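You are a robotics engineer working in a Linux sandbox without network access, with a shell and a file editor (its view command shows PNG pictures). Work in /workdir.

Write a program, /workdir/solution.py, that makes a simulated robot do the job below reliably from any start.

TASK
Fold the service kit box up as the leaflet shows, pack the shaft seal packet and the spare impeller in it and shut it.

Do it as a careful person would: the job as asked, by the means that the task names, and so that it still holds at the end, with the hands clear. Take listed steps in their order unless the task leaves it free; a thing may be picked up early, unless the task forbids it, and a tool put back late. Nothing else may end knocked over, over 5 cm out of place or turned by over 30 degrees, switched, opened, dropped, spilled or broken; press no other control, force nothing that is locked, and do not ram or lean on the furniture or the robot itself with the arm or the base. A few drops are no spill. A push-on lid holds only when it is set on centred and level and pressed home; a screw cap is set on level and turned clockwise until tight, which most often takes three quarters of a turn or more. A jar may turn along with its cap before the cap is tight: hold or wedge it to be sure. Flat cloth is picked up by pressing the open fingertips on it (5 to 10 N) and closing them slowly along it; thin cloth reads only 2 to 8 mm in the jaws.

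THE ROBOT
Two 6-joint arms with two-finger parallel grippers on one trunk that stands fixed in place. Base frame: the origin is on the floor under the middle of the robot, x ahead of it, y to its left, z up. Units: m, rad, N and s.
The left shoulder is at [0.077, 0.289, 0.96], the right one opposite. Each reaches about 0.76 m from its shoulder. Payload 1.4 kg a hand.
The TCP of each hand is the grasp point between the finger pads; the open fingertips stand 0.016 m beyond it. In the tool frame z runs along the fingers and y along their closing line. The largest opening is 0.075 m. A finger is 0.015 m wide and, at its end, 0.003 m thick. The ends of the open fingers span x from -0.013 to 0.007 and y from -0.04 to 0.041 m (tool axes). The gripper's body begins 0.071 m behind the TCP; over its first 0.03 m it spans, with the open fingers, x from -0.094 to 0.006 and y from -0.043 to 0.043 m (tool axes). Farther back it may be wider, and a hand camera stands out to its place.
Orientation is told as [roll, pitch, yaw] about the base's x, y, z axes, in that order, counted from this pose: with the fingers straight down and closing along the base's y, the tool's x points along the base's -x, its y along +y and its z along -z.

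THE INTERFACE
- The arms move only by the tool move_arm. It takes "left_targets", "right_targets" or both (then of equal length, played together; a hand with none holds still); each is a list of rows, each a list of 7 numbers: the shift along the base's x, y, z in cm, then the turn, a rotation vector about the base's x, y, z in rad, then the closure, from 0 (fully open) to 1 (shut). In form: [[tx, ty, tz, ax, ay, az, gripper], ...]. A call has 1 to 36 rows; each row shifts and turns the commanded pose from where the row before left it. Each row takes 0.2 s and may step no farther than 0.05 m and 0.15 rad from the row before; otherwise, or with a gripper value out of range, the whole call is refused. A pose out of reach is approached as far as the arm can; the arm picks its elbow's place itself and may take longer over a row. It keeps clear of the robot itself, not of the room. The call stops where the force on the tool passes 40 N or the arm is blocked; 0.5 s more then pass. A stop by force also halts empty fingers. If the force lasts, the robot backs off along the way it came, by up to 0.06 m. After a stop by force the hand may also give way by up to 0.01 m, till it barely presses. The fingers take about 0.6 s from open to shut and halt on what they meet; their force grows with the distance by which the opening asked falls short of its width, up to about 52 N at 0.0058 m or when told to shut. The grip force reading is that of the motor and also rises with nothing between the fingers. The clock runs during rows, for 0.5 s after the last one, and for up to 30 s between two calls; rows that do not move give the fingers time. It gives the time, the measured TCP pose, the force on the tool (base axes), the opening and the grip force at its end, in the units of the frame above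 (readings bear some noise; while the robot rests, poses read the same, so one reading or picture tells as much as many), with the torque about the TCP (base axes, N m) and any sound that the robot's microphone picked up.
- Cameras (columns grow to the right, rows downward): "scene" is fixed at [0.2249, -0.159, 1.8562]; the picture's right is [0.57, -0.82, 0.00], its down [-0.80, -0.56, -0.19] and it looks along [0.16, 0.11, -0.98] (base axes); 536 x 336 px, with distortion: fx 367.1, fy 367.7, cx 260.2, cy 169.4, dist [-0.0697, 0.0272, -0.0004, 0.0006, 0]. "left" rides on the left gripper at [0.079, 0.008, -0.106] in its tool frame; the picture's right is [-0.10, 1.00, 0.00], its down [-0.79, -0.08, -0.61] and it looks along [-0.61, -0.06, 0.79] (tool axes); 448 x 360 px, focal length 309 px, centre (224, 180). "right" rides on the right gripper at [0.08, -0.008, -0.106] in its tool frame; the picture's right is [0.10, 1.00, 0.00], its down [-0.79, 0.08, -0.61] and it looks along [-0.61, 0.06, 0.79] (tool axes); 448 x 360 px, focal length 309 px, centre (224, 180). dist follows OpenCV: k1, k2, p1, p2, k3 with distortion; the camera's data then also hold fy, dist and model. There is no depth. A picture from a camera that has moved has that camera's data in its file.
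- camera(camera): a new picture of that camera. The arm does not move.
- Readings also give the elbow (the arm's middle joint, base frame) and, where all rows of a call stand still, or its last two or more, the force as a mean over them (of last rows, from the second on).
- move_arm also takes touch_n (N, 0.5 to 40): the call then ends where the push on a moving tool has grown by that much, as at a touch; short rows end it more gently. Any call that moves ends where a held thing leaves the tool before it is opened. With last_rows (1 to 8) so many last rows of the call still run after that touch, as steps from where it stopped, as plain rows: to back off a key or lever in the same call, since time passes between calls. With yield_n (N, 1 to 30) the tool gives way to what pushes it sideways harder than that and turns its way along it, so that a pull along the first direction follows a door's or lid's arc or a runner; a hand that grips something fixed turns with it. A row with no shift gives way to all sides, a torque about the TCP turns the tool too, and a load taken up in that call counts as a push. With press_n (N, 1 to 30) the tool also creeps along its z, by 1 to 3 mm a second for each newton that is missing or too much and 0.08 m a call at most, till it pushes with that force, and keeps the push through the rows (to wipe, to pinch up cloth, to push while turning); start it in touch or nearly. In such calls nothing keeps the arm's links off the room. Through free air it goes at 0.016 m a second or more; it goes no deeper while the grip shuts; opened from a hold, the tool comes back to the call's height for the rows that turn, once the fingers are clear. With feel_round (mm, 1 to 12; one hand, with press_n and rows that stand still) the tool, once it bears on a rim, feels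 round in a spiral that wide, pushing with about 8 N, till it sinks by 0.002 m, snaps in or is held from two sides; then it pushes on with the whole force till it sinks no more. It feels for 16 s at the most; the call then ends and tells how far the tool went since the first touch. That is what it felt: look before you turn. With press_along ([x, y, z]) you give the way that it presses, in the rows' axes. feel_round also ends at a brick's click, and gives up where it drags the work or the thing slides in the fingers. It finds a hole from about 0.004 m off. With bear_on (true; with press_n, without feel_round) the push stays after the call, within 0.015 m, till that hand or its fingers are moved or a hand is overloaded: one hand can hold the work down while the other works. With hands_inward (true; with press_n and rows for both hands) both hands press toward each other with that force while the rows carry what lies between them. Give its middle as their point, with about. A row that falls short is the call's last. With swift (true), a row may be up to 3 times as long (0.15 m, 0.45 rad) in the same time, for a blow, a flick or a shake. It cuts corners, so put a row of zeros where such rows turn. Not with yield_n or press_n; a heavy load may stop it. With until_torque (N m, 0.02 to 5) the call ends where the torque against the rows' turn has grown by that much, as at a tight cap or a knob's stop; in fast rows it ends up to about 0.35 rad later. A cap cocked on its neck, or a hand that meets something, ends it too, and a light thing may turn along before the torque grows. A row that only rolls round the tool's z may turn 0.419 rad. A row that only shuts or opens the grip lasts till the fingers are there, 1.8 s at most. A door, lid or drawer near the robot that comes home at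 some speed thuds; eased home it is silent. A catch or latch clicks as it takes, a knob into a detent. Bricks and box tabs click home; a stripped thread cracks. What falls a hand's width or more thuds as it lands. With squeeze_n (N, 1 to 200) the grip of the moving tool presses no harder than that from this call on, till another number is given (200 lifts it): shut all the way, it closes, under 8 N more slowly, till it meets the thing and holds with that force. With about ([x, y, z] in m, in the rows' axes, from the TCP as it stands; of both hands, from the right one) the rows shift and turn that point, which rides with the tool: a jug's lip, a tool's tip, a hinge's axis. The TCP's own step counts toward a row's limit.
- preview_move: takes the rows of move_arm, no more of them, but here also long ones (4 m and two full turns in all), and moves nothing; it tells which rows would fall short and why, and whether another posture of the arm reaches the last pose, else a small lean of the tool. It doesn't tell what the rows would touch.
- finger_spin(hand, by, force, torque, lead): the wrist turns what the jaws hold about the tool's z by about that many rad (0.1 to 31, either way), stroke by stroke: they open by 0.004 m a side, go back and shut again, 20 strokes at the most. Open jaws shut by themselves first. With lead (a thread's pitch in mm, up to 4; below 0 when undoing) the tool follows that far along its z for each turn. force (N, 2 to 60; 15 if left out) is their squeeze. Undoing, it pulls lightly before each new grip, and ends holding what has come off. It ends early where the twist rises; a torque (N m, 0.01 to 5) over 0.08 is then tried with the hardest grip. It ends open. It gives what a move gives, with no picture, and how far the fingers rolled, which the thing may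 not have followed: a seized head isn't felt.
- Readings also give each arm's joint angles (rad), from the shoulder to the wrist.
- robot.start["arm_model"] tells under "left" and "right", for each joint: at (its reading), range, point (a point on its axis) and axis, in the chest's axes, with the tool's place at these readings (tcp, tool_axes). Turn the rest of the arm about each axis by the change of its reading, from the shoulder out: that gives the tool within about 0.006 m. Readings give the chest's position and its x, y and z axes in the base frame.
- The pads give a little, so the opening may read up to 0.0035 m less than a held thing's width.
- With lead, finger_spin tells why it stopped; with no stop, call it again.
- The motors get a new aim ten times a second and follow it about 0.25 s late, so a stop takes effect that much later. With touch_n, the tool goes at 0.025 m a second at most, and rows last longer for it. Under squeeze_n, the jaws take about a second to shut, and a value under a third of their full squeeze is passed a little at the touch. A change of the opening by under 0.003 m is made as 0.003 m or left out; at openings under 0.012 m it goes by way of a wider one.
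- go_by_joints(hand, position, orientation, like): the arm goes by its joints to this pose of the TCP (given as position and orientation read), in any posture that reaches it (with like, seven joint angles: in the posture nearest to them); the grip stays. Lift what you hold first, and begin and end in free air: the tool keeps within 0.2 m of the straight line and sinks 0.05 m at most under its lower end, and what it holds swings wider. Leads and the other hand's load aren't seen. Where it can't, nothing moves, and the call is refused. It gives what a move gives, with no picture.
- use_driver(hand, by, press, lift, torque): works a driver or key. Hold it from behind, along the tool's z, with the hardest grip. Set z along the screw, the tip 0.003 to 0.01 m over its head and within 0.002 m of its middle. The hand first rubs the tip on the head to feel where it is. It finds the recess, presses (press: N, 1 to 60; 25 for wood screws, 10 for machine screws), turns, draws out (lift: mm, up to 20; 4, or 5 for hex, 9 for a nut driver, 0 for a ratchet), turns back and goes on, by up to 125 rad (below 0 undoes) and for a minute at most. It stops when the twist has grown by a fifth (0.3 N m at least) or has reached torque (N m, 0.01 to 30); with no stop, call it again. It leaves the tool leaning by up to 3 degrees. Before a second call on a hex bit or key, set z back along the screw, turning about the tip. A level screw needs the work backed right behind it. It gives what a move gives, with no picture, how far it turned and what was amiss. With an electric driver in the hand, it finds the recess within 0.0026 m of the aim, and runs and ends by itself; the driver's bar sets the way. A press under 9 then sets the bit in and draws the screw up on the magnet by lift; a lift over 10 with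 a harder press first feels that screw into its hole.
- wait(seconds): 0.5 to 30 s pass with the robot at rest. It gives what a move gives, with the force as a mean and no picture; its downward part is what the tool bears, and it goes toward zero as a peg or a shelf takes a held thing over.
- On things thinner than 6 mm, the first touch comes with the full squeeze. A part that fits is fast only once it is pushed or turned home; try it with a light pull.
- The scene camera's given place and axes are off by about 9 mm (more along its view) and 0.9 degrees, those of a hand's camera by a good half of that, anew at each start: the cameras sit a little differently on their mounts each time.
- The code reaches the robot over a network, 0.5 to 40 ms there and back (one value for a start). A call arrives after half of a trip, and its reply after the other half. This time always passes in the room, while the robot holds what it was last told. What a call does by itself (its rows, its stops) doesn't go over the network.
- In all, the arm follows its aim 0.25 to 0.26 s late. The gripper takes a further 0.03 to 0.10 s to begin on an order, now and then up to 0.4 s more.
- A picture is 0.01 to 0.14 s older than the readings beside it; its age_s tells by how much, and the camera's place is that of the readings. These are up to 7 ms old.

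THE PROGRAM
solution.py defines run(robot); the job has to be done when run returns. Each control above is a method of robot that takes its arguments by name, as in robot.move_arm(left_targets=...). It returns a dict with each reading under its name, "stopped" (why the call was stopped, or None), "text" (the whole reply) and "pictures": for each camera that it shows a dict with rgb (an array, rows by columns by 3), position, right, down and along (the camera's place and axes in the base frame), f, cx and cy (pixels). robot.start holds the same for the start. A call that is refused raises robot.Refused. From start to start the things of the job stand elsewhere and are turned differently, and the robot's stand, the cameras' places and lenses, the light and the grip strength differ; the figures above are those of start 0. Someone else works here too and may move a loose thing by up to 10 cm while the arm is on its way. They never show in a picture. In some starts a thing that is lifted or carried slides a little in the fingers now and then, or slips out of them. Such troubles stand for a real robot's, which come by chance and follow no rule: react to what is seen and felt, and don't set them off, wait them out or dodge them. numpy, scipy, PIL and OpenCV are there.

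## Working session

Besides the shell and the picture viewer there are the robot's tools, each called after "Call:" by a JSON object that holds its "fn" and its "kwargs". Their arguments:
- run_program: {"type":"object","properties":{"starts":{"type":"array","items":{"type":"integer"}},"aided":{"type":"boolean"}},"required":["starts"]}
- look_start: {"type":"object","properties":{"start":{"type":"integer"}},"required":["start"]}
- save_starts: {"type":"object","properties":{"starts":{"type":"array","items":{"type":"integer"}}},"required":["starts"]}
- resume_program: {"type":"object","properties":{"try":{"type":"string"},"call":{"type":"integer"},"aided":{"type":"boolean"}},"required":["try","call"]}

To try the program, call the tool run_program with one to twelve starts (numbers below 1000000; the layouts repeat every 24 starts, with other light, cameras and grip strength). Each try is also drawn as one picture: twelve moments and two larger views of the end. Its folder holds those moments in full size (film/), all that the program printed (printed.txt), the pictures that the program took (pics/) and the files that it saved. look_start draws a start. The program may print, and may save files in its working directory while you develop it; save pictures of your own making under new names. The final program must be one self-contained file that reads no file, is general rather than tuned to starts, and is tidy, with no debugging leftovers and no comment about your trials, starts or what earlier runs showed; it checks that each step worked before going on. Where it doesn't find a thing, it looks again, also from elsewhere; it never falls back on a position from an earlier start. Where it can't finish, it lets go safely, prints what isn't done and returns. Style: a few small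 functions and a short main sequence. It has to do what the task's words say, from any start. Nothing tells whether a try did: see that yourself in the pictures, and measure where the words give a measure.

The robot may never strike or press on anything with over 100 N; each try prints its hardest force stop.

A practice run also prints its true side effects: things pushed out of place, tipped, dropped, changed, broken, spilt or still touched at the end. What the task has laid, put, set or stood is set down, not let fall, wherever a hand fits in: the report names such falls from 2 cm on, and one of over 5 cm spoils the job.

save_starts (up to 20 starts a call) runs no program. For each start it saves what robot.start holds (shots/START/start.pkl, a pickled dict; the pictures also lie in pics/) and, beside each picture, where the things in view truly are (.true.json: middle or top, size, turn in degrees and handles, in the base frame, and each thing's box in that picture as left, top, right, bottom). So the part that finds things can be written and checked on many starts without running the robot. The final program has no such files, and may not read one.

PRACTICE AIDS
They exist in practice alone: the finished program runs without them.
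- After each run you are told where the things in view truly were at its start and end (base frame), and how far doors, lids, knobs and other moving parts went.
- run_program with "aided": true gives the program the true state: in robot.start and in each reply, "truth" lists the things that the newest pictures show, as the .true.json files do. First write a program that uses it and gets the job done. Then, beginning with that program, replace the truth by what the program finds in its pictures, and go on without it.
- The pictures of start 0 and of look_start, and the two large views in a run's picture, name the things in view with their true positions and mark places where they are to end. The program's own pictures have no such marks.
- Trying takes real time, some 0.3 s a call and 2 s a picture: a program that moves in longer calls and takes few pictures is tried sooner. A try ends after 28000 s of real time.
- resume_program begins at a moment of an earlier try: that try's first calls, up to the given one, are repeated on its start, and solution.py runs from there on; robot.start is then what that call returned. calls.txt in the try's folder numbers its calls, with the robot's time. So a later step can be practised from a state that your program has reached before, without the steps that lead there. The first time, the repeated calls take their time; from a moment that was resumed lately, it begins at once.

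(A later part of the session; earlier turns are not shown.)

```bash
cd /workdir; cat dev/p5.py dev/p6.py
```

```text
from p4 import *

# ---------------------------------------------------------------- the lid

FLAP_TORQUE = 190.0


def lift_lid(rig):
    """Take the lid by its raised flap and lift it, with the back wall, far enough for a finger to get behind it."""
    def route(slide, side, lean, backs=(0, 0, 30, 56)):
        stations = []
        for k, back in enumerate(backs):
            flap = rig.belief.angle("flap") + np.interp(back, (0, 56), (5, -10))
            R, t = panel_frame(rig, "flap", back=back, flap=flap)
            stations.append(Station(R @ vec(slide, FLAP + 22, CARD / 2) + t, jaws_across(Y, side, lean, back + flap - 90),
                                    0 if k else 50, TIP, None, min(back / 12, 1.3) * turn(X, back) @ Z))
        return stations

    choices = list(product((-35, 0, 35), (0, 180), range(-24, 25, 6)))
    name, choice = team_up(rig, choices, route, [(lean / 35) ** 2 + abs(slide) / 300 for slide, _, lean in choices],
                           grips(rig, ("side+", "side-"), 8, {"back": 60}, {"back": 80}, {"back": 95}))
    first, *stations = route(*choice, np.r_[0, 2:57:6])
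    rig.to(name, first.place - 30 * first.axes[:, 2], first.axes, width=first.opening)
    rig.to(name, first.place)
    rig.play()
    if not nip(rig, name):
        raise Stuck("the lid's flap was missed")
    for s in stations:
        rig.to(name, s.place, s.axes, s.force)
    rig.stay(name, 25)
    rig.play()
    rig.debug("held", name)
    back_off(rig, name, stations[5:])
    rig.jaws(name, 50)
    rig.to(name, stations[5].place + 50 * Z + 20 * Y)
    rig.play()
    rig.debug("lifted", name)
    rig.belief.expect("back", 20, 8)
    return name


def on_lid(rig, back, lid, radius, push, slide, axes):
    """The shut fingers on the lid's outer face, some way from its crease; they slide toward it as they push."""
    R, t = panel_frame(rig, "lid", back=back, lid=lid)
    place = R @ vec(slide, LID + radius, 0) + t
    if back + lid < 90:
        place = R @ vec(slide, FLAP, 0) + t - (FLAP - LID - radius) * Z
    return Station(place, axes, SHUT, TIP + 4 * np.sign(-axes[1, 1]) * Y, None, push * R @ (Z - 0.45 * (radius > 40) * Y))


def on_wall(side, slide, axes, force=0.0):
    """The shut fingers against the front wall (-1) or the back wall (1)."""
    return Station(vec(slide, side * (END + CARD / 2), 43), axes, SHUT, TIP - 4 * side * np.sign(axes[1, 1]) * Y,
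                   -side * Y, -side * force * Y)


def on_flap(rig, lid, flap, torque, slide, axes):
    """One finger on the flap's outer face, with the force that bends both it and the lid; the other is over the lid."""
    rest = rig.belief.angle("flap")
    flap = max(flap, rest + 3)
    R, t = panel_frame(rig, "flap", back=90, lid=lid, flap=flap)
    across = FLAP_TORQUE / 28 * min((flap - rest) / (0.575 * rest + 13), 1)
    along = (torque - across * (28 + 143 * np.cos(flap * DEG))) / (143 * np.sin(flap * DEG))
    return Station(R @ vec(slide, FLAP + 29, 0) + t, axes, 40, finger(-Y, axes, 41), None, R @ vec(0, along, across))


def push_back_up(rig, name):
    """While the other hand still holds the box, push the back wall upright and hold it till its crease has set."""
    def route(slide, side, lean, tilt, backs=(30, 60, 90)):
        stations = [on_lid(rig, back, 0, 125, 0, slide, jaws_across(Y, side, lean, tilt)) for back in backs]
        return [s._replace(force=1.3 * turn(X, back - 20) @ Z) for s, back in zip(stations, backs)]

    choice = best_route(rig, name, list(product((-35, 0, 35), (0, 180), range(-24, 25, 6), (-20, -27))), route)
    stations = route(*choice, np.r_[rig.belief.angle("back") - 2:90:7, 90])
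    stations.append(stations[-1]._replace(place=stations[-1].place - 12 * Y))
    rig.arms[name].point = stations[0].point
    rig.travel(name, stations[0].place + 90 * Z + 40 * Y, stations[0].axes, SHUT)
    rig.to(name, stations[0].place + 30 * Y)
    sweep(rig, {name: slack_start(stations)}, 30)
    back_off(rig, name, stations[3:])
    rig.to(name, stations[3].place + 70 * Z)
    withdraw(rig, name, other(name))
    rig.belief.expect("back", 42, 6)


def best_route(rig, name, choices, route):
    routes = [route(*choice) for choice in choices]
    score = rate(rig, name, np.array([[s.place for s in r] for r in routes]), np.array([[s.axes for s in r] for r in routes]),
                 np.array([s.force for s in routes[0]]), SHUT)[0] - [(c[2] / 35) ** 2 + abs(c[0]) / 300 for c in choices]
    print(name, round(score.max(), 2), choices[score.argmax()])
    return choices[score.argmax()]


# the angles of the back wall and the lid, how far from the lid's crease the finger pushes, and how hard
LOWER = [(42, 0, 125, 0), (54, 0, 125, 0.1), (64, 0, 125, 0.45), (74, 0, 125, 0.8), (83, 0, 125, 1.1), (90, 0, 125, 1.3),
         (90, 5, 112, 1.4), (90, 12, 98, 2), (90, 20, 85, 2.7), (90, 28, 73, 3.15), (90, 36, 63, 3.65), (90, 43, 55, 4.2),
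         (90, 48, 50, 4.6), (90, 54, 44, 5.2)]
# the same for a lid that has been down before and keeps its crease
LOWER_AGAIN = [(44, 50, 8, 0), (54, 50, 8, 0.5), (63, 50, 8, 1.5), (72, 50, 8, 2.5), (80, 50, 8, 3.5), (86, 50, 8, 4.2),
               (90, 50, 8, 4.6), (90, 51, 20, 4.4), (90, 53, 32, 4), (90, 55, 42, 3.6), (90, 56, 46, 3.6), (90, 57, 46, 3.6)]
# the angles of the lid and its flap, and the torque that the lid's crease puts up
TUCK = [(42, 54, 0), (53, 56, 0), (60, 62, 150), (60, 70, 200), (60, 78, 200), (61, 86, 205), (62, 94, 230), (63, 101, 250),
        (65, 105, 250), (69, 105, 250), (73, 103, 250)]


def tuck_lid(rig):
    """One hand brings the lid down from behind and then backs the box, while the other tucks the flap in."""
    lowering = LOWER if rig.belief.angle("lid") < 25 else LOWER_AGAIN

    def rear_route(slide, side, lean, steps=[lowering[k] for k in (0, 5, 9, -1)]):
        axes = jaws_across(Y, side, lean, -27)
        return [on_lid(rig, *step, slide, axes) for step in steps] + [on_wall(1, slide, axes, 7)]

    def front_route(slide, side, lean, steps=[TUCK[k] for k in (0, 8, -1)]):
        axes = jaws_across(-Y, side, lean, -30)
        return [on_wall(-1, slide, axes)] + [on_flap(rig, *step, slide, axes) for step in steps]

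    rear, front = sorted(HANDS, key=lambda name: -rig.local(rig.arms[name].shoulder)[1])
    choices = list(product((-20, 0, 20), (0, 180), range(-24, 25, 6)))
    pushing, tucking = best_route(rig, rear, choices, rear_route), best_route(rig, front, choices, front_route)
    stop, start = front_route(*tucking)[0], rear_route(*pushing)[0]
    approach(rig, front, stop.place + 70 * Z - 30 * Y, stop.axes)
    approach(rig, rear, start.place + 90 * Z + 45 * Y, start.axes)
    (stop, *tuck), (*lower, backing) = front_route(*tucking, TUCK), rear_route(*pushing, lowering)
    for name, s, behind in ((front, stop, -18 * Y), (rear, lower[0], 35 * Y)):
        rig.jaws(name, SHUT)
        rig.arms[name].point = s.point
        rig.to(name, s.place + behind)
    rig.play()
    sweep(rig, {rear: lower[:12], front: [stop._replace(force=-0.6 * (s.force @ Y) * Y) for s in lower[:12]]}, 0)
    rig.to(front, stop.place - 35 * Y, force=0 * Z)
    rig.to(front, vec(tucking[0], -115, 165))
    rig.play()
    sweep(rig, {rear: (lower[11:] + lower[-1:] * 4)[:5], front: tuck[:1] * 3 + tuck[1:3]}, 0)
    round_corner = [backing._replace(place=backing.place + offset, normal=None, force=0 * Z)
                    for offset in (vec(0, -25, 45), vec(0, 30, 40), vec(0, 30, 0), vec(0, 10, 0))]
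    sweep(rig, {rear: round_corner + [backing._replace(force=-(s.force[1] + 0.5) * Y) for s in tuck[2:]],
                front: tuck[2:3] * 4 + tuck[2:]}, 0)
    rig.debug("tucked", front)
    rig.arms[front].point = finger(Y, stop.axes, 41)
    level = jaws_across(-Y, *tucking[1:], 3)
    rig.to(front, R=level, force=-4 * Z, width=56)
    rig.to(rear, force=-1.5 * Y)
    rig.play(may_slip=True)
    rig.debug("shifted", front)
    rig.arms[front].point = finger(Y, level, 57)
    rig.to(front, vec(tucking[0], -35, 55), force=-7 * Z, speed=20)
    rig.to(front, force=-13 * Z)
    rig.stay(front, 40)
    rig.play(may_slip=True)
    rig.debug("pressed", front)
    rig.to(rear, backing.place + 20 * Y, force=0 * Z)
    withdraw(rig, rear, front)


def lid_angle(rig):
    """The slope of the lid as seen from the side, 90 being level; 0 if the packet shows from above."""
    if shows_in_box(rig, "packet", rig.overview("scene")):
        return 0
    for panel in ("back", "lid", "flap", "wing+", "wing-"):
        rig.belief.expect(panel, 90, 2)
    return review(rig, "lid") + rig.belief.angle("back") - 90


def press_lid(rig):
    holds = pins(rig, np.array([vec(x, -35, 60) for x in (-30, 0, 30)]), opening=SHUT)
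    scores = np.array([rate(rig, name, holds.tips[:, None], holds.axes[:, None], -HOLD * Z[None])[0] for name in HANDS])
    hand, j = np.unravel_index(scores.argmax(), scores.shape)
    take_hold(rig, HANDS[hand], holds, j)
    rig.stay(HANDS[hand], 30)
    rig.play()
    withdraw(rig, HANDS[hand])


def shut_lid(rig):
    tuck_lid(rig)
    for _ in range(3):
        angle = lid_angle(rig)
        if angle > 85:
            return
        if angle < 65:
            for panel, rest in (("back", 49), ("lid", 51), ("flap", 50)):
                rig.belief.expect(panel, rest, 8)
            raise Stuck("the lid has sprung open")
        press_lid(rig)
    raise Stuck("the lid does not go right down")
from p5 import *
from contextlib import suppress

# ---------------------------------------------------------------- the job


def map_table(rig, overview):
    box = rig.box_cells(overview.eye)
    table = overview.find_table(box)
    rig.table, rig.leaflet = filled(table | ~grown(~box, 12)), overview.find_leaflet(box, table | box)
    if rig.leaflet.any():
        rig.leaflet_distance = distance_to(rig.leaflet)
        toward = GRID[rig.leaflet] - rig.belief.origin
        rig.leaflet_lean = 0.4 * unit(toward[np.linalg.norm(toward, axis=1).argmin()] * [1, 1, 0])


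def survey(rig):
    """Find the blank, learn the errors of both arms and of the scene camera on it, and map the table."""
    belief, before = rig.belief, rig.robot.start["pictures"]["scene"]
    hidden = rig.hidden(View(before))
    withdraw(rig, *HANDS)
    picture = rig.picture("scene")
    picture = dict(picture, rgb=np.where(hidden[..., None], picture["rgb"], before["rgb"]))
    overview = rig.overview("scene", picture, hidden)
    place, yaw, _ = overview.find_box(vec(420, 100, TABLE), range(-180, 180, 4), belief.angles, 400)
    place, yaw, agrees = overview.find_box(place, yaw + np.arange(-4, 4.1), belief.angles, 30)
    if agrees < 0.7:
        raise Stuck("the blank is not to be seen")
    belief.place_box(place, yaw)
    rig.use_box_frame()
    map_table(rig, overview)
    for name in HANDS:
        calibrate(rig, name)
        withdraw(rig, name)
    rig.scene_shift = (belief.origin - place) * [1, 1, 0]
    map_table(rig, rig.overview("scene", picture, hidden))
    look_down(rig, *VANTAGES[0])
    rig.table = filled(rig.table | rig.overview("right").find_table(rig.table))
    rig.table_depth = distance_to(~rig.table) - distance_to(rig.table)
    rig.items = {item: (vec(550, -100, TABLE), 0) for item in SIZES}
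    for item in SIZES:
        find_item(rig, item)


# Where the arms can do each step: poses of the box (x, y, yaw) that span such a region, the handiest first.
# Then the points of the box that need the table under them, with the margin that each wants.
BAYS = {
    "sides": ([(405, 70, 62), (400, 0, 60), (385, 160, 55), (455, 130, 75), (430, 20, 74), (360, 50, 58), (420, 170, 64)],
              [(-149, 0, 35), (149, 0, 35), (0, 50, 60)]),
    "ear-": ([(405, 70, 55), (400, -70, 25), (400, 60, 28), (500, -40, 30), (385, 160, 55), (440, 110, 68), (380, 0, 62)],
             [(0, 20, 60)]),
    "ear+": ([(375, -10, 12), (345, -60, 30), (345, 50, 12), (350, 85, -5), (400, -60, 15), (400, 35, -5), (425, -20, -5)],
             [(0, 20, 60), (0, 160, 40)]),
    "front": ([(412, 60, 27), (350, -50, 30), (360, 130, 20), (420, 130, 30), (470, 50, 20), (450, -50, 0), (370, 90, 0)],
              [(0, -195, 35), (-45, -72, 20), (0, 20, 60)]),
    "back ear+": ([(412, 60, 27), (360, -40, 30), (370, 130, 10), (435, 50, 25), (430, 135, 25), (400, 130, 42)],
                  [(0, 20, 60)]),
    "flap": ([(412, 60, 27), (405, -60, 25), (405, 95, 28), (420, 110, 40), (500, -50, 22), (490, 50, 28), (420, -60, 40)],
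             [(0, 326, 35), (0, 200, 60), (0, 0, 50)]),
    "wing-": ([(485, 0, 39), (440, -80, 42), (445, 110, 45), (480, 130, 55), (560, -50, 29), (560, 10, 36), (510, -70, 32)],
              [(-136, 215, 35), (0, 0, 50)]),
    "wing+": ([(485, 0, 39), (434, -70, 25), (434, 35, 25), (470, 35, 38), (525, -30, 40), (500, 40, 41), (445, -10, 12)],
              [(0, 215, 60), (0, 0, 50)]),
    "back": ([(422, 48, 8), (400, 130, 5), (455, 50, 8), (450, 130, 20), (440, -30, 0), (400, 30, 3), (435, 85, 15)],
             [(-86, 0, 15), (0, 0, 60)]),
    "lid": ([(415, 30, 12), (360, -60, 25), (360, 85, 15), (420, 70, 25), (460, -10, 10), (440, -60, 0), (400, 40, 0),
             (440, 55, 8)],
            [(-60, -60, 15), (0, 0, 60)]),
}
ROLLED = np.array([90 * (n.startswith(("side", "front")) or n in ("top", "inner")) for n in NAMES])


def best_pose(rig, bay, now, angles):
    """The pose in a bay where the box is well borne and clear of the leaflet; the present one if it will do."""
    corners, supports = (np.array(part, float) for part in BAYS[bay])
    poses = np.random.default_rng(0).dirichlet(np.full(len(corners), 0.2), 1500) @ corners
    outside = np.linalg.norm((poses - now) / POSE_SCALE, axis=1).min() > 1
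    poses = np.r_[[now], poses]

    def placed(points):
        return poses[:, None] * [1, 1, 0] + points @ expm(poses[:, 2:] * DEG * Z).swapaxes(1, 2)

    overhang = np.maximum(supports[:, 2] - lookup(rig.table_depth, placed(supports * [1, 1, 0])), 0).sum(1)
    leaflet = lookup(rig.leaflet_distance, placed(box_outline(0 * Z, 0, angles)[::8]), 999).min(1)
    cost = overhang / 12 + (np.maximum(70 - leaflet, 0) / 30) ** 2 + np.linalg.norm((poses - corners[0]) / POSE_SCALE, axis=1) / 15
    cost[0] += 99 if outside else -0.9
    return poses[cost.argmin()]


def swept(start, goal, angles):
    """The cells that the box passes over between two poses."""
    return silhouette([hull for x, y, yaw in np.linspace(start, goal, 8) for hull in box_hulls(vec(x, y, TABLE), yaw, angles)])


def reserve_room(rig):
    """Mark the part of the table that the box will need."""
    rig.reserved, now = rig.box_cells(), rig.belief.pose
    for k, bay in enumerate(BAYS):
        angles = ROLLED * (k > list(BAYS).index("front"))
        before, now = now, best_pose(rig, bay, now, angles)
        rig.reserved |= swept(before, now, angles)


def clear_way(rig, way):
    """Put aside any item that lies in the way."""
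    for item in rig.items:
        for _ in range(3):
            if np.linalg.norm(item_place(rig, item)) < 75:
                break
            see_item(rig, item, "scene", 130)
            if lookup(distance_to(way), rig.items[item][0][None]) > np.linalg.norm(SIZES[item][:2]) / 2 + 18:
                break
            put_aside(rig, item, rig.reserved | way)


def bring_box(rig, bay):
    """Move the box to where the arms can do the next step."""
    for _ in range(8):
        now = rig.belief.pose
        goal = best_pose(rig, bay, now, rig.belief.angles)
        if np.linalg.norm((goal - now) / POSE_SCALE) < 1:
            return
        print("bring", bay, now, goal)
        clear_way(rig, swept(now, goal, rig.belief.angles))
        walls = [wall for wall in ("side+", "side-") if rig.belief.angle(wall) > 75]
        if walls:
            slide_box(rig, goal, grips(rig, walls))
        else:
            drag_blank(rig, now + (goal - now) / max(1, np.linalg.norm((goal - now) / vec(130, 130, 28))))
    raise Stuck("the box could not be brought within reach")


def make_room(rig):
    reserve_room(rig)
    clear_way(rig, rig.reserved)


def fold_side(rig, panel):
    fold_flap(rig, panel, pins(rig, BASE_PLACES, {panel: 152}), 152, 82)


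def lid_pins(rig, state):
    """Holds with a fingertip well out on the lid, but short of its flap."""
    holds = pins(rig, LID_PLACES, state)
    foremost = holds.tips[:, 1] + OPEN / 2 * np.abs(holds.axes[:, 1, 1])
    return holds._replace(cost=holds.cost + np.maximum(190 - foremost, 0) / 40 + np.maximum(foremost - 252, 0) / 10)


def fold_wing(rig, panel):
    if panel == "wing-":
        holds = lid_pins(rig, {panel: 138})
    else:
        holds = pins(rig, WING_HOLDS, {panel: 138}, opening=SHUT)
    fold_flap(rig, panel, holds, 152, 84)


def turn_ear(rig, m, n):
    panel = ("front" if n < 0 else "back") + " ear" + "+-"[m < 0]
    fold_ear(rig, m, n, grips(rig) if (m, n) == (1, 1) else pins(rig, np.r_[BASE_PLACES[::2], LID_PLACES], {panel: 141}))


def fold_front(rig):
    fold_flap(rig, "front", pins(rig, FRONT_HOLDS), 92, 22)


def fold_inner(rig):
    if rig.clicks < 2:
        if rig.retries:
            fold_front(rig)
        roll_front(rig, pins(rig, FRONT_HOLDS))
    rig.belief.loosen(3, 1)
    for panel in np.array(NAMES)[ROLLED > 0]:
        rig.belief.expect(panel, 90, 1.5)


def fold_lid_flap(rig):
    fold_flap(rig, "flap", lid_pins(rig, {"flap": 135}), 135, 60)


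def raise_back(rig):
    if rig.retries:
        rig.belief.expect("lid", rig.belief.angle("lid"), 20)
    if not rig.retries or review(rig, "back") < 32:
        push_back_up(rig, lift_lid(rig))
    if review(rig, "back") < 30:
        raise Stuck("the back wall does not stay up")


STEPS = [
    ("make room on the table", None, make_room),
    ("fold the left side wall up", "sides", fold_side, "side-"),
    ("fold the right side wall up", "sides", fold_side, "side+"),
    ("turn the left front ear in", "ear-", turn_ear, -1, -1),
    ("turn the right front ear in", "ear+", turn_ear, 1, -1),
    ("fold the front wall up", "front", fold_front),
    ("roll the inner wall in till its tabs click", "front", fold_inner),
    ("turn the right back ear in", "back ear+", turn_ear, 1, 1),
    ("turn the left back ear in", "flap", turn_ear, -1, 1),
    ("fold the lid's flap", "flap", fold_lid_flap),
    ("fold the lid's left wing", "wing-", fold_wing, "wing-"),
    ("fold the lid's right wing", "wing+", fold_wing, "wing+"),
    ("fold the back wall up", "back", raise_back),
    ("pack the seal packet", "lid", pack, "packet"),
    ("pack the impeller", "lid", pack, "impeller"),
    ("shut the lid", "lid", shut_lid),
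]


def let_go(rig):
    """Stop whatever was going on and take both hands away, the higher one first unless the other is in its way."""
    for name, arm in rig.arms.items():
        arm.rewind(arm.done)
        rig.to(name, force=0 * Z)
    for name in 2 * sorted(HANDS, key=lambda name: -rig.at(name)[0][2]):
        with suppress(Stuck):
            withdraw(rig, name)


def attempt(rig, bay, step, *arguments):
    """Do a step; after a setback let go, look at the box again and try in another way."""
    for rig.retries in range(5):
        try:
            if rig.retries:
                let_go(rig)
                find_box_again(rig)
            if bay:
                bring_box(rig, bay)
            return step(rig, *arguments)
        except Stuck as trouble:
            setback = trouble
            rig.debug(f"SETBACK {trouble}", "left")
    raise setback
```

```bash
cd /workdir; cat dev/p2.py dev/p1b.py
```

```text
from p1b import *
import re
from itertools import product
from scipy.spatial.distance import cdist
TRUNK = np.array([[x, y, z] for x in (-30, 165) for y in (-400, 400) for z in (802, 862)], float)
BULGES = np.random.default_rng(0).normal(size=(240, 6)) * np.linspace(0, 0.45, 240)[:, None]


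# ---------------------------------------------------------------- moving

class Rig:
    """The robot: moves are queued for each hand, in the box frame, and then played together."""

    def __init__(self, robot):
        self.robot = robot
        self.belief = Belief(robot.start)
        self.arms = self.belief.arms
        self.origin, self.axes = np.zeros(3), np.eye(3)
        self.adrift, self.items, self.clicks, self.retries = set(), {}, 0, 0
        self.table = self.table_depth = self.leaflet = self.reserved = self.vantage = None
        self.leaflet_distance, self.leaflet_lean = np.full(GRID.shape[:2], 999.0), np.zeros(3)
        self.scene_shift = np.zeros(3)

    def vary(self, cost):
        """Costs with some noise on them after a setback, so that another way is tried."""
        return cost + 0.07 * self.retries * np.random.default_rng(self.retries).normal(size=np.shape(cost))

    def use_box_frame(self):
        self.origin, self.axes = self.belief.origin, self.belief.axes

    def at(self, name, commanded=False):
        """Place and axes of the hand's working point in the box frame."""
        arm = self.arms[name]
        p, R = arm.pose(arm.aim if commanded else None)
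        return (p - self.origin) @ self.axes, self.axes.T @ R

    def push(self, name):
        return self.arms[name].push() @ self.axes

    def to(self, name, p=None, R=None, force=None, width=None, speed=60, spin=30):
        """Queue a straight move of the working point; what is left out stays as it is."""
        arm = self.arms[name]
        p0, R0 = self.at(name, commanded=True)
        force0, width0 = arm.force @ self.axes, arm.width
        shift = np.zeros(3) if p is None else p - p0
        rotation = np.zeros(3) if R is None else logm(R @ R0.T)
        more = np.zeros(3) if force is None else force - force0
        seconds = np.linalg.norm([shift / speed, rotation / (spin * DEG), more / 15], axis=1).max()
        count = max(1, int(np.ceil(seconds / 0.2)))
        for u in np.arange(1, count + 1) / count:
            arm.reach(self.origin + self.axes @ (p0 + u * shift), self.axes @ expm(u * rotation) @ R0,
                      self.axes @ (force0 + u * more), width0 if width is None else width0 + u * (width - width0))

    def stay(self, name, count=1):
        self.arms[name].queue(np.zeros(6), count)

    def jaws(self, name, width):
        """Queue a row that only works the jaws, which lasts till they are there."""
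        self.stay(name)
        self.arms[name].width = width
        self.stay(name, 2)

    def room(self, balls):
        """How far the balls of an arm keep from the robot's trunk and from the leaflet."""
        x, y, z = np.moveaxis(balls[..., :10, :], -1, 0)
        trunk = np.hypot(np.maximum(x - 165, 0), np.maximum(np.abs(z - 832) - 30, 0))
        shoulder = np.sqrt((x - 60) ** 2 + (np.abs(y) - 300) ** 2 + (z - 968) ** 2) - 68
        leaflet = 0.9 * lookup(self.leaflet_distance, balls[..., :10, :] - (z[..., None] - TABLE) * self.leaflet_lean, 999)
        return (np.min([trunk, shoulder, leaflet], 0) - RADII[:10]).min(-1)

    def travel(self, name, p, R, width=None):
        """Queue a move through free air, joint by joint, bent as needed to keep high and clear of everything."""
        arm = self.arms[name]
        start = arm.aim + arm.slack(arm.aim)
        goal = solve(arm.shoulder, self.origin + self.axes @ (p - R @ arm.point), self.axes @ R)[0]

        def path(bulge, count):
            u = np.linspace(0, 1, count + 1)[:, None]
            return start + u * (goal - start) + 4 * u * (1 - u) * bulge[..., None, :]

        joints = path(BULGES, 14)
        balls = balls_of(arm.shoulder, joints, arm.opening)
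        fixed = self.arms[other(name)].balls().reshape(-1, 3)
        card = self.belief.outline()[::5]
        card = card[card[:, 2] > TABLE + 20]
        gaps = cdist(balls.reshape(-1, 3), np.r_[fixed, card]) - np.r_[RADII, RADII, np.zeros(len(card))]
        room = np.concatenate([gaps.min(1).reshape(balls.shape[:-1]) - RADII, balls[..., 2] - RADII - TABLE - 50,
                               self.room(balls)[..., None],
                               300 * np.minimum(joints - JOINT_LOW, JOINT_HIGH - joints)], -1)
        wanted = np.minimum(np.minimum(room[0, 0], room[0, -1]) - 3, 35)
        bulge = BULGES[(np.maximum(wanted - room, 0).max(1).sum(1) + 15 * np.linalg.norm(BULGES, axis=1)).argmin()]
        tcp, axes = chain(arm.shoulder, path(bulge, 24))[:2]
        pace = np.maximum(np.linalg.norm(np.diff(tcp, axis=0), axis=1) / 42,
                          np.linalg.norm(logm(axes[1:] @ axes[:-1].swapaxes(1, 2)), axis=1) / 0.125)
        for tcp, axes in zip(*chain(arm.shoulder, path(bulge, int(24 * pace.max()) + 1)[1:])[:2]):
            arm.reach(tcp + axes @ arm.point, axes, np.zeros(3), arm.width if width is None else width)

    def play(self, may_slip=False, **options):
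        """Send what is queued. With `may_slip`, the hands go on to their goals when card slides out of the jaws."""
        moving = {name: arm for name, arm in self.arms.items() if arm.rows}
        count = max((len(arm.rows) for arm in moving.values()), default=0)
        for name, arm in moving.items():
            self.stay(name, count - len(arm.rows))
        for first in range(0, count, 36):
            parts = {name: arm.rows[first:first + 36] for name, arm in moving.items()}
            reply = self.call("move_arm", **{name + "_targets": [row for row, _ in part] for name, part in parts.items()}, **options)
            if reply["stopped"]:
                return self.after_stop(reply["stopped"], may_slip)
            for hand, row, metres in re.findall(r"(left|right) hand out of reach[^(]*\(row (\d+):[^)]*short by ([\d.]+) m", reply["text"]):
                self.adrift.add(hand)
                rest = [r[:6] for arm in moving.values() for r, _ in arm.rows[first + int(row):]]
                if float(metres) > 0.02 or np.any(rest):
                    for name, arm in moving.items():
                        arm.rewind(([arm.done] + [state for _, state in parts[name]])[int(row) - (name == hand)])
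                    raise Stuck("a move fell short")
            for name, arm in moving.items():
                arm.done = parts[name][-1][1]
        for arm in moving.values():
            arm.rows = []

    def after_stop(self, why, may_slip):
        resumed = may_slip and "held thing" in why
        for name, arm in self.arms.items():
            goal, force = self.at(name, commanded=True), arm.force @ self.axes
            arm.rest()
            self.adrift.add(name)
            if resumed:
                self.to(name, *goal, force)
        if not resumed:
            raise Stuck("a move was cut short: " + why)
        self.play(may_slip)

    def resync(self, name):
        """In free air, make the commanded pose a known one again."""
        arm = self.arms[name]
        tcp, R = chain(arm.shoulder, arm.joints)[:2]
        orientation = Rotation.from_matrix(R @ upright(180).T).as_euler("xyz")
        arm.rest()
        self.adrift.discard(name)
        self.call("go_by_joints", hand=name, position=list(tcp / 1000), orientation=list(orientation))

    def call(self, control, **arguments):
        try:
            return self.note(getattr(self.robot, control)(**arguments))
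        except self.robot.Refused as refusal:
            for name, arm in self.arms.items():
                arm.rewind(arm.done)
                self.adrift.add(name)
            raise Stuck(f"a call was refused: {refusal}")

    def note(self, reply):
        for name, arm in self.arms.items():
            if name + "_position" in reply:
                arm.read(reply)
        self.clicks += reply.get("text", "").count("click")
        return reply

    def picture(self, camera):
        return self.call("camera", camera=camera)["pictures"][camera]

    def hidden(self, view):
        """The pixels that show the robot itself."""
        return covered(view, [TRUNK] + [hull for arm in self.arms.values() for hull in hand_hulls(arm)], 4)

    def overview(self, camera, picture=None, hidden=True):
        picture = picture or self.picture(camera)
        if camera == "scene":
            view = View(picture, 1000 * np.array(picture["position"]) + self.scene_shift)
        else:
            view = self.belief.hand_view(camera, picture)
        bare = None if self.table is None else self.table & ~self.box_cells(view.position) & ~self.leaflet
        return Overview(view, self.belief.origin[2], hidden & self.hidden(view), bare)

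    def box_cells(self, *eye):
        return silhouette(box_hulls(vec(*self.belief.x[:2], TABLE), self.belief.x[3], self.belief.angles), *eye)

    def overhang(self, points):
        """By how much points in the box frame are too near the table's edge to be pressed on."""
        return np.maximum(15 - lookup(self.table_depth, self.origin + points @ self.axes.T), 0)

    def local(self, points):
        """From the base frame to the box frame."""
        return (points - self.origin) @ self.axes

    def look(self, name, picture=None):
        """Refresh the belief from this hand's camera."""
        picture, belief = picture or self.picture(name), self.belief
        share = belief.see_box(name, picture)
        if share < 0.68:
            yaws = belief.x[3] + np.arange(-30, 31, 2)
            place, yaw, agrees = self.overview(name, picture).find_box(belief.origin, yaws, belief.angles, 130)
            if agrees > 0.7:
                kept = belief.x.copy(), belief.cov.copy(), share
                belief.place_box(place, yaw)
                share = belief.see_box(name, picture)
                if share < max(kept[2], 0.55):
                    belief.x[:], belief.cov, share = kept
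        self.use_box_frame()
        return share

    def joints_for(self, name, p, R):
        """Joint angles and reach margin for poses of the fingertips in the box frame."""
        return solve(self.arms[name].shoulder, self.origin + (p - R @ TIP) @ self.axes.T, self.axes @ R)


def leaning(toward, degrees):
    """The turn that makes fingers that point down point toward a heading."""
    return turn(np.cross(heading(toward), Z), degrees)


def calibrate(rig, name):
    """Look at the flat blank from several postures to learn where this arm and its camera truly are."""
    axes = np.array([leaning(toward, lean) @ upright(side) for lean in (10, 28)
                     for toward in range(0, 360, 45) for side in range(0, 360, 30)])
    sight = axes @ rig.arms[name].mount[1][:, 2]

    def usable(spot):
        places = vec(*spot, 110) - 40 * axes[:, :, 2] * [1, 1, 0]
        joints, margin = rig.joints_for(name, places, axes)
        room = rig.room(balls_of(rig.arms[name].shoulder, joints, OPEN))
        on_blank = np.linalg.norm((places + 90 * sight - 50 * Y) * [1, 0.6, 0], axis=1) < 150
        fine = (margin > 0.12) & (np.abs(joints[:, 5]) < 1.4) & (room > 30) & on_blank
        return min(fine.sum(), 40) - np.linalg.norm(spot) / 10, places[fine], axes[fine], joints[fine]

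    options = [option for option in map(usable, product(range(-180, 61, 60), range(-160, 81, 40))) if len(option[1]) > 4]
    if not options:
        raise Stuck(f"the blank is out of the {name} arm's reach")
    _, places, axes, joints = max(options, key=lambda option: option[0])
    wrists = joints[:, 3:] * [1, 1, 0.5]
    chosen = [np.linalg.norm(wrists - wrists.mean(0), axis=1).argmin()]
    while len(chosen) < 5:
        chosen.append(np.linalg.norm(wrists[:, None] - wrists[chosen], axis=2).min(1).argmax())
    pictures, shares = [], []
    for i in chosen[:1] + sorted(chosen[1:], key=lambda i: joints[i, 5]):
        rig.travel(name, places[i], axes[i], width=OPEN)
        rig.stay(name)
        rig.play()
        pictures.append(rig.picture(name))
        shares.append(rig.look(name, pictures[-1]))
    tips = rig.belief.see_fingertips(name, pictures)
    print("calibrate", name, len(places), places[0], np.round(shares, 2).tolist(), tips)
    rig.use_box_frame()
    if max(shares) < 0.6:
        raise Stuck(f"the {name} hand's camera does not find the blank")
from p1 import *


# ---------------------------------------------------------------- the table seen from above

CELL = 4.0
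GRID = np.stack([*np.meshgrid(np.arange(0, 1000, CELL), np.arange(-600, 720, CELL), indexing="ij"),
                 np.full((250, 330), TABLE)], -1)


def cells(points):
    """Column and row in the grid."""
    return ((points[..., :2] - GRID[0, 0, :2]) / CELL)[..., ::-1]


def disc(radius):
    return cv2.getStructuringElement(cv2.MORPH_ELLIPSE, (2 * int(radius) + 1,) * 2)


def grown(mask, radius):
    return cv2.dilate(mask.astype(np.uint8), disc(radius)) > 0


def blobs(mask, smallest_radius):
    """The connected parts of a mask, largest first, without what is thin."""
    count, labels, stats, _ = cv2.connectedComponentsWithStats(
        cv2.morphologyEx(mask.astype(np.uint8), cv2.MORPH_OPEN, disc(smallest_radius)))
    return [labels == 1 + i for i in np.argsort(-stats[1:, cv2.CC_STAT_AREA])[:12]]


def filled(mask):
    """The convex hull of a mask."""
    hull = np.zeros(mask.shape, np.uint8)
    if mask.any():
        cv2.fillConvexPoly(hull, cv2.convexHull(cv2.findNonZero(mask.astype(np.uint8))), 1)
    return hull > 0


def distance_to(mask):
    return CELL * cv2.distanceTransform((~mask).astype(np.uint8), cv2.DIST_L2, 5)


def table_tone(warmth, lightness):
    """Warmth and lightness of the table, which is the coolest large and bright area."""
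    bright = lightness > np.percentile(lightness, 90) - 0.6
    counts, edges = np.histogram(warmth[bright], np.arange(-0.6, 1, 0.01))
    counts = gaussian_filter(counts.astype(float), 1.5)
    peaks = (counts >= np.roll(counts, 1)) & (counts >= np.roll(counts, -1)) & (counts > 0.3 * counts.max())
    tone = edges[peaks.argmax()] + 0.005
    return tone, np.median(lightness[bright & (np.abs(warmth - tone) < 0.03)])


SIZES = {"packet": vec(70, 50, 18), "impeller": vec(54, 54, 16)}


def item_hulls(item, origin, yaw):
    """The corners of the packet, or points round the impeller's two rims."""
    if item == "packet":
        rim = np.array([heading(a) for a in (45, 135, 225, 315)]) * SIZES[item] / np.sqrt(2)
    else:
        rim = np.array([heading(a) for a in range(0, 360, 30)]) * SIZES[item] / 2
    return [vec(*origin[:2], TABLE) + np.r_[rim, rim + SIZES[item] * Z] @ turn(Z, yaw).T]


def silhouette(hulls, eye=1e7 * Z):
    """The grid cells that convex pieces hide from an eye, or else that lie under them."""
    mask = np.zeros(GRID.shape[:2], np.uint8)
    for hull in hulls:
        ray = hull - eye
        spots = cells(eye + ray * (TABLE - eye[2]) / np.minimum(ray[:, 2:], -10))
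        cv2.fillConvexPoly(mask, cv2.convexHull(np.round(16 * spots).astype(np.int32)), 1, shift=4)
    return mask > 0


def lookup(image, points, outside=0.0):
    return sample(image, cells(points), outside)


class Overview:
    """A picture laid out on the table's plane, in tones relative to the table's own."""

    def __init__(self, view, height, hidden, bare):
        self.eye = view.position - (height - TABLE) * Z
        uv = view.project(GRID + (height - TABLE) * Z)
        self.seen = (sample(hidden.astype(np.float32), uv, 1) < 0.5) & ((GRID - self.eye) @ view.axes[:, 2] > 30)
        warmth, lightness, self.yellowness = (sample(image, uv) for image in tones(view))
        self.clipped, glare = sample(view.rgb.max(2), uv) > 244, sample(view.rgb[..., 2], uv) > 246
        if bare is None or np.sum(bare & self.seen & ~glare) < 300:
            bare = (GRID[..., 0] > 300) & (GRID[..., 0] < 750) & (np.abs(GRID[..., 1]) < 400)
        bare = bare & self.seen & ~glare
        tone = table_tone(warmth[bare], lightness[bare]) if bare.any() else (0, 0)
        self.warmth, self.lightness = np.where(glare, 0, warmth - tone[0]), lightness - tone[1]
        pale = np.interp(sample(view.rgb[..., 0], uv), (235, 252), (0.33, 0.2))
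        self.card = np.where(self.lightness > -1.6, np.clip((self.warmth - pale) / 0.1, -1, 1), -0.3) * self.seen

    def match(self, evidence, hulls, origin, yaws, within):
        """The place and yaw at which a thing's silhouette covers the most evidence, and how much of it agrees."""
        column, row = np.clip(np.round(cells(origin)), 0, vec(*GRID.shape[1::-1]) - 1).astype(int)
        origin, best = GRID[row, column], (-np.inf,)
        near = np.pad((np.linalg.norm(GRID - origin, axis=2) < within)[1:-1, 1:-1], 1)
        for yaw in yaws:
            shape = silhouette(hulls(origin, yaw), self.eye)
            kernel = 2 * shape.astype(np.float32) - grown(shape, 4)
            rows, columns = np.nonzero(kernel)
            top, left = rows.min(initial=row), columns.min(initial=column)
            kernel = kernel[top:rows.max(initial=row) + 1, left:columns.max(initial=column) + 1]
            response = cv2.filter2D(evidence.astype(np.float32), -1, kernel, anchor=(int(column - left), int(row - top)),
                                    borderType=cv2.BORDER_CONSTANT)
            i, j = np.unravel_index(np.where(near, response, -np.inf).argmax(), near.shape)
            if response[i, j] > best[0]:
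                best = response[i, j], yaw, GRID[i, j] + CELL * vec(peak(*response[i - 1:i + 2, j]), peak(*response[i, j - 1:j + 2]), 0)
        _, yaw, place = best
        shape = silhouette(hulls(place, yaw), self.eye)
        return place, yaw, np.sum(evidence[shape] > 0.3) / max(np.sum(shape & self.seen), 0.4 * shape.sum(), 1)

    def find_box(self, origin, yaws, angles, within):
        return self.match(self.card, lambda place, yaw: box_hulls(place, yaw, angles), origin, yaws, within)

    def find_angle(self, belief, panel):
        """The angle of one crease that best explains where card is seen; near the expected one if in doubt."""
        def evidence(angle):
            angles = np.where(np.array(NAMES) == panel, angle, belief.angles)
            shape = silhouette(box_hulls(vec(*belief.x[:2], TABLE), belief.x[3], angles), self.eye)
            return self.card[shape].sum() - 0.5 * abs(angle - belief.angle(panel))

        return max(range(-40 * ("ear" in panel), 111, 5), key=evidence)

    def find_item(self, item, origin, allowed, within, on_card=False):
        """The blue packet or the brass impeller."""
        colour = -self.warmth - 0.06 if item == "packet" else self.warmth - 0.05
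        if on_card and item == "impeller":
            colour = self.yellowness - np.median(self.yellowness[self.card >= self.card.max()]) - 0.05
        solid = cv2.morphologyEx(np.clip(colour / 0.08, 0, 1) * (self.seen & allowed), cv2.MORPH_CLOSE, disc(2))
        evidence = (1.3 * solid - 0.3) * (self.seen & allowed)
        for reach in (within, 30):
            origin, yaw, agrees = self.match(evidence, lambda place, yaw: item_hulls(item, place, yaw), origin,
                                             range(0, 180 if item == "packet" else 1, 4), reach)
        return origin, yaw, agrees

    def find_table(self, box):
        """The bare part of the table's top that is in view, round the cells that the box hides."""
        bare = self.seen & (self.lightness > -0.6) & (np.abs(self.warmth) < 0.06)
        near = grown(box, 25)
        return max(blobs(bare | box, 3), key=lambda blob: np.sum(blob & bare & near), default=box) & ~grown(box, 3)

    def find_leaflet(self, box, table):
        cream = self.seen & (self.lightness > -0.6) & (self.warmth > 0.08) & ~grown(box, 5)
        cream &= filled(table | (GRID[..., 0] + GRID[..., 1] / 2 > 700))
        cream = cv2.morphologyEx(cream.astype(np.uint8), cv2.MORPH_OPEN, disc(1)) > 0
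        parts, near = blobs(cream | grown(cream, 10) & self.clipped, 2), distance_to(box) < 350
        return filled(max(parts, key=lambda part: np.sum(part & near & filled(table)), default=np.zeros_like(box)))
```

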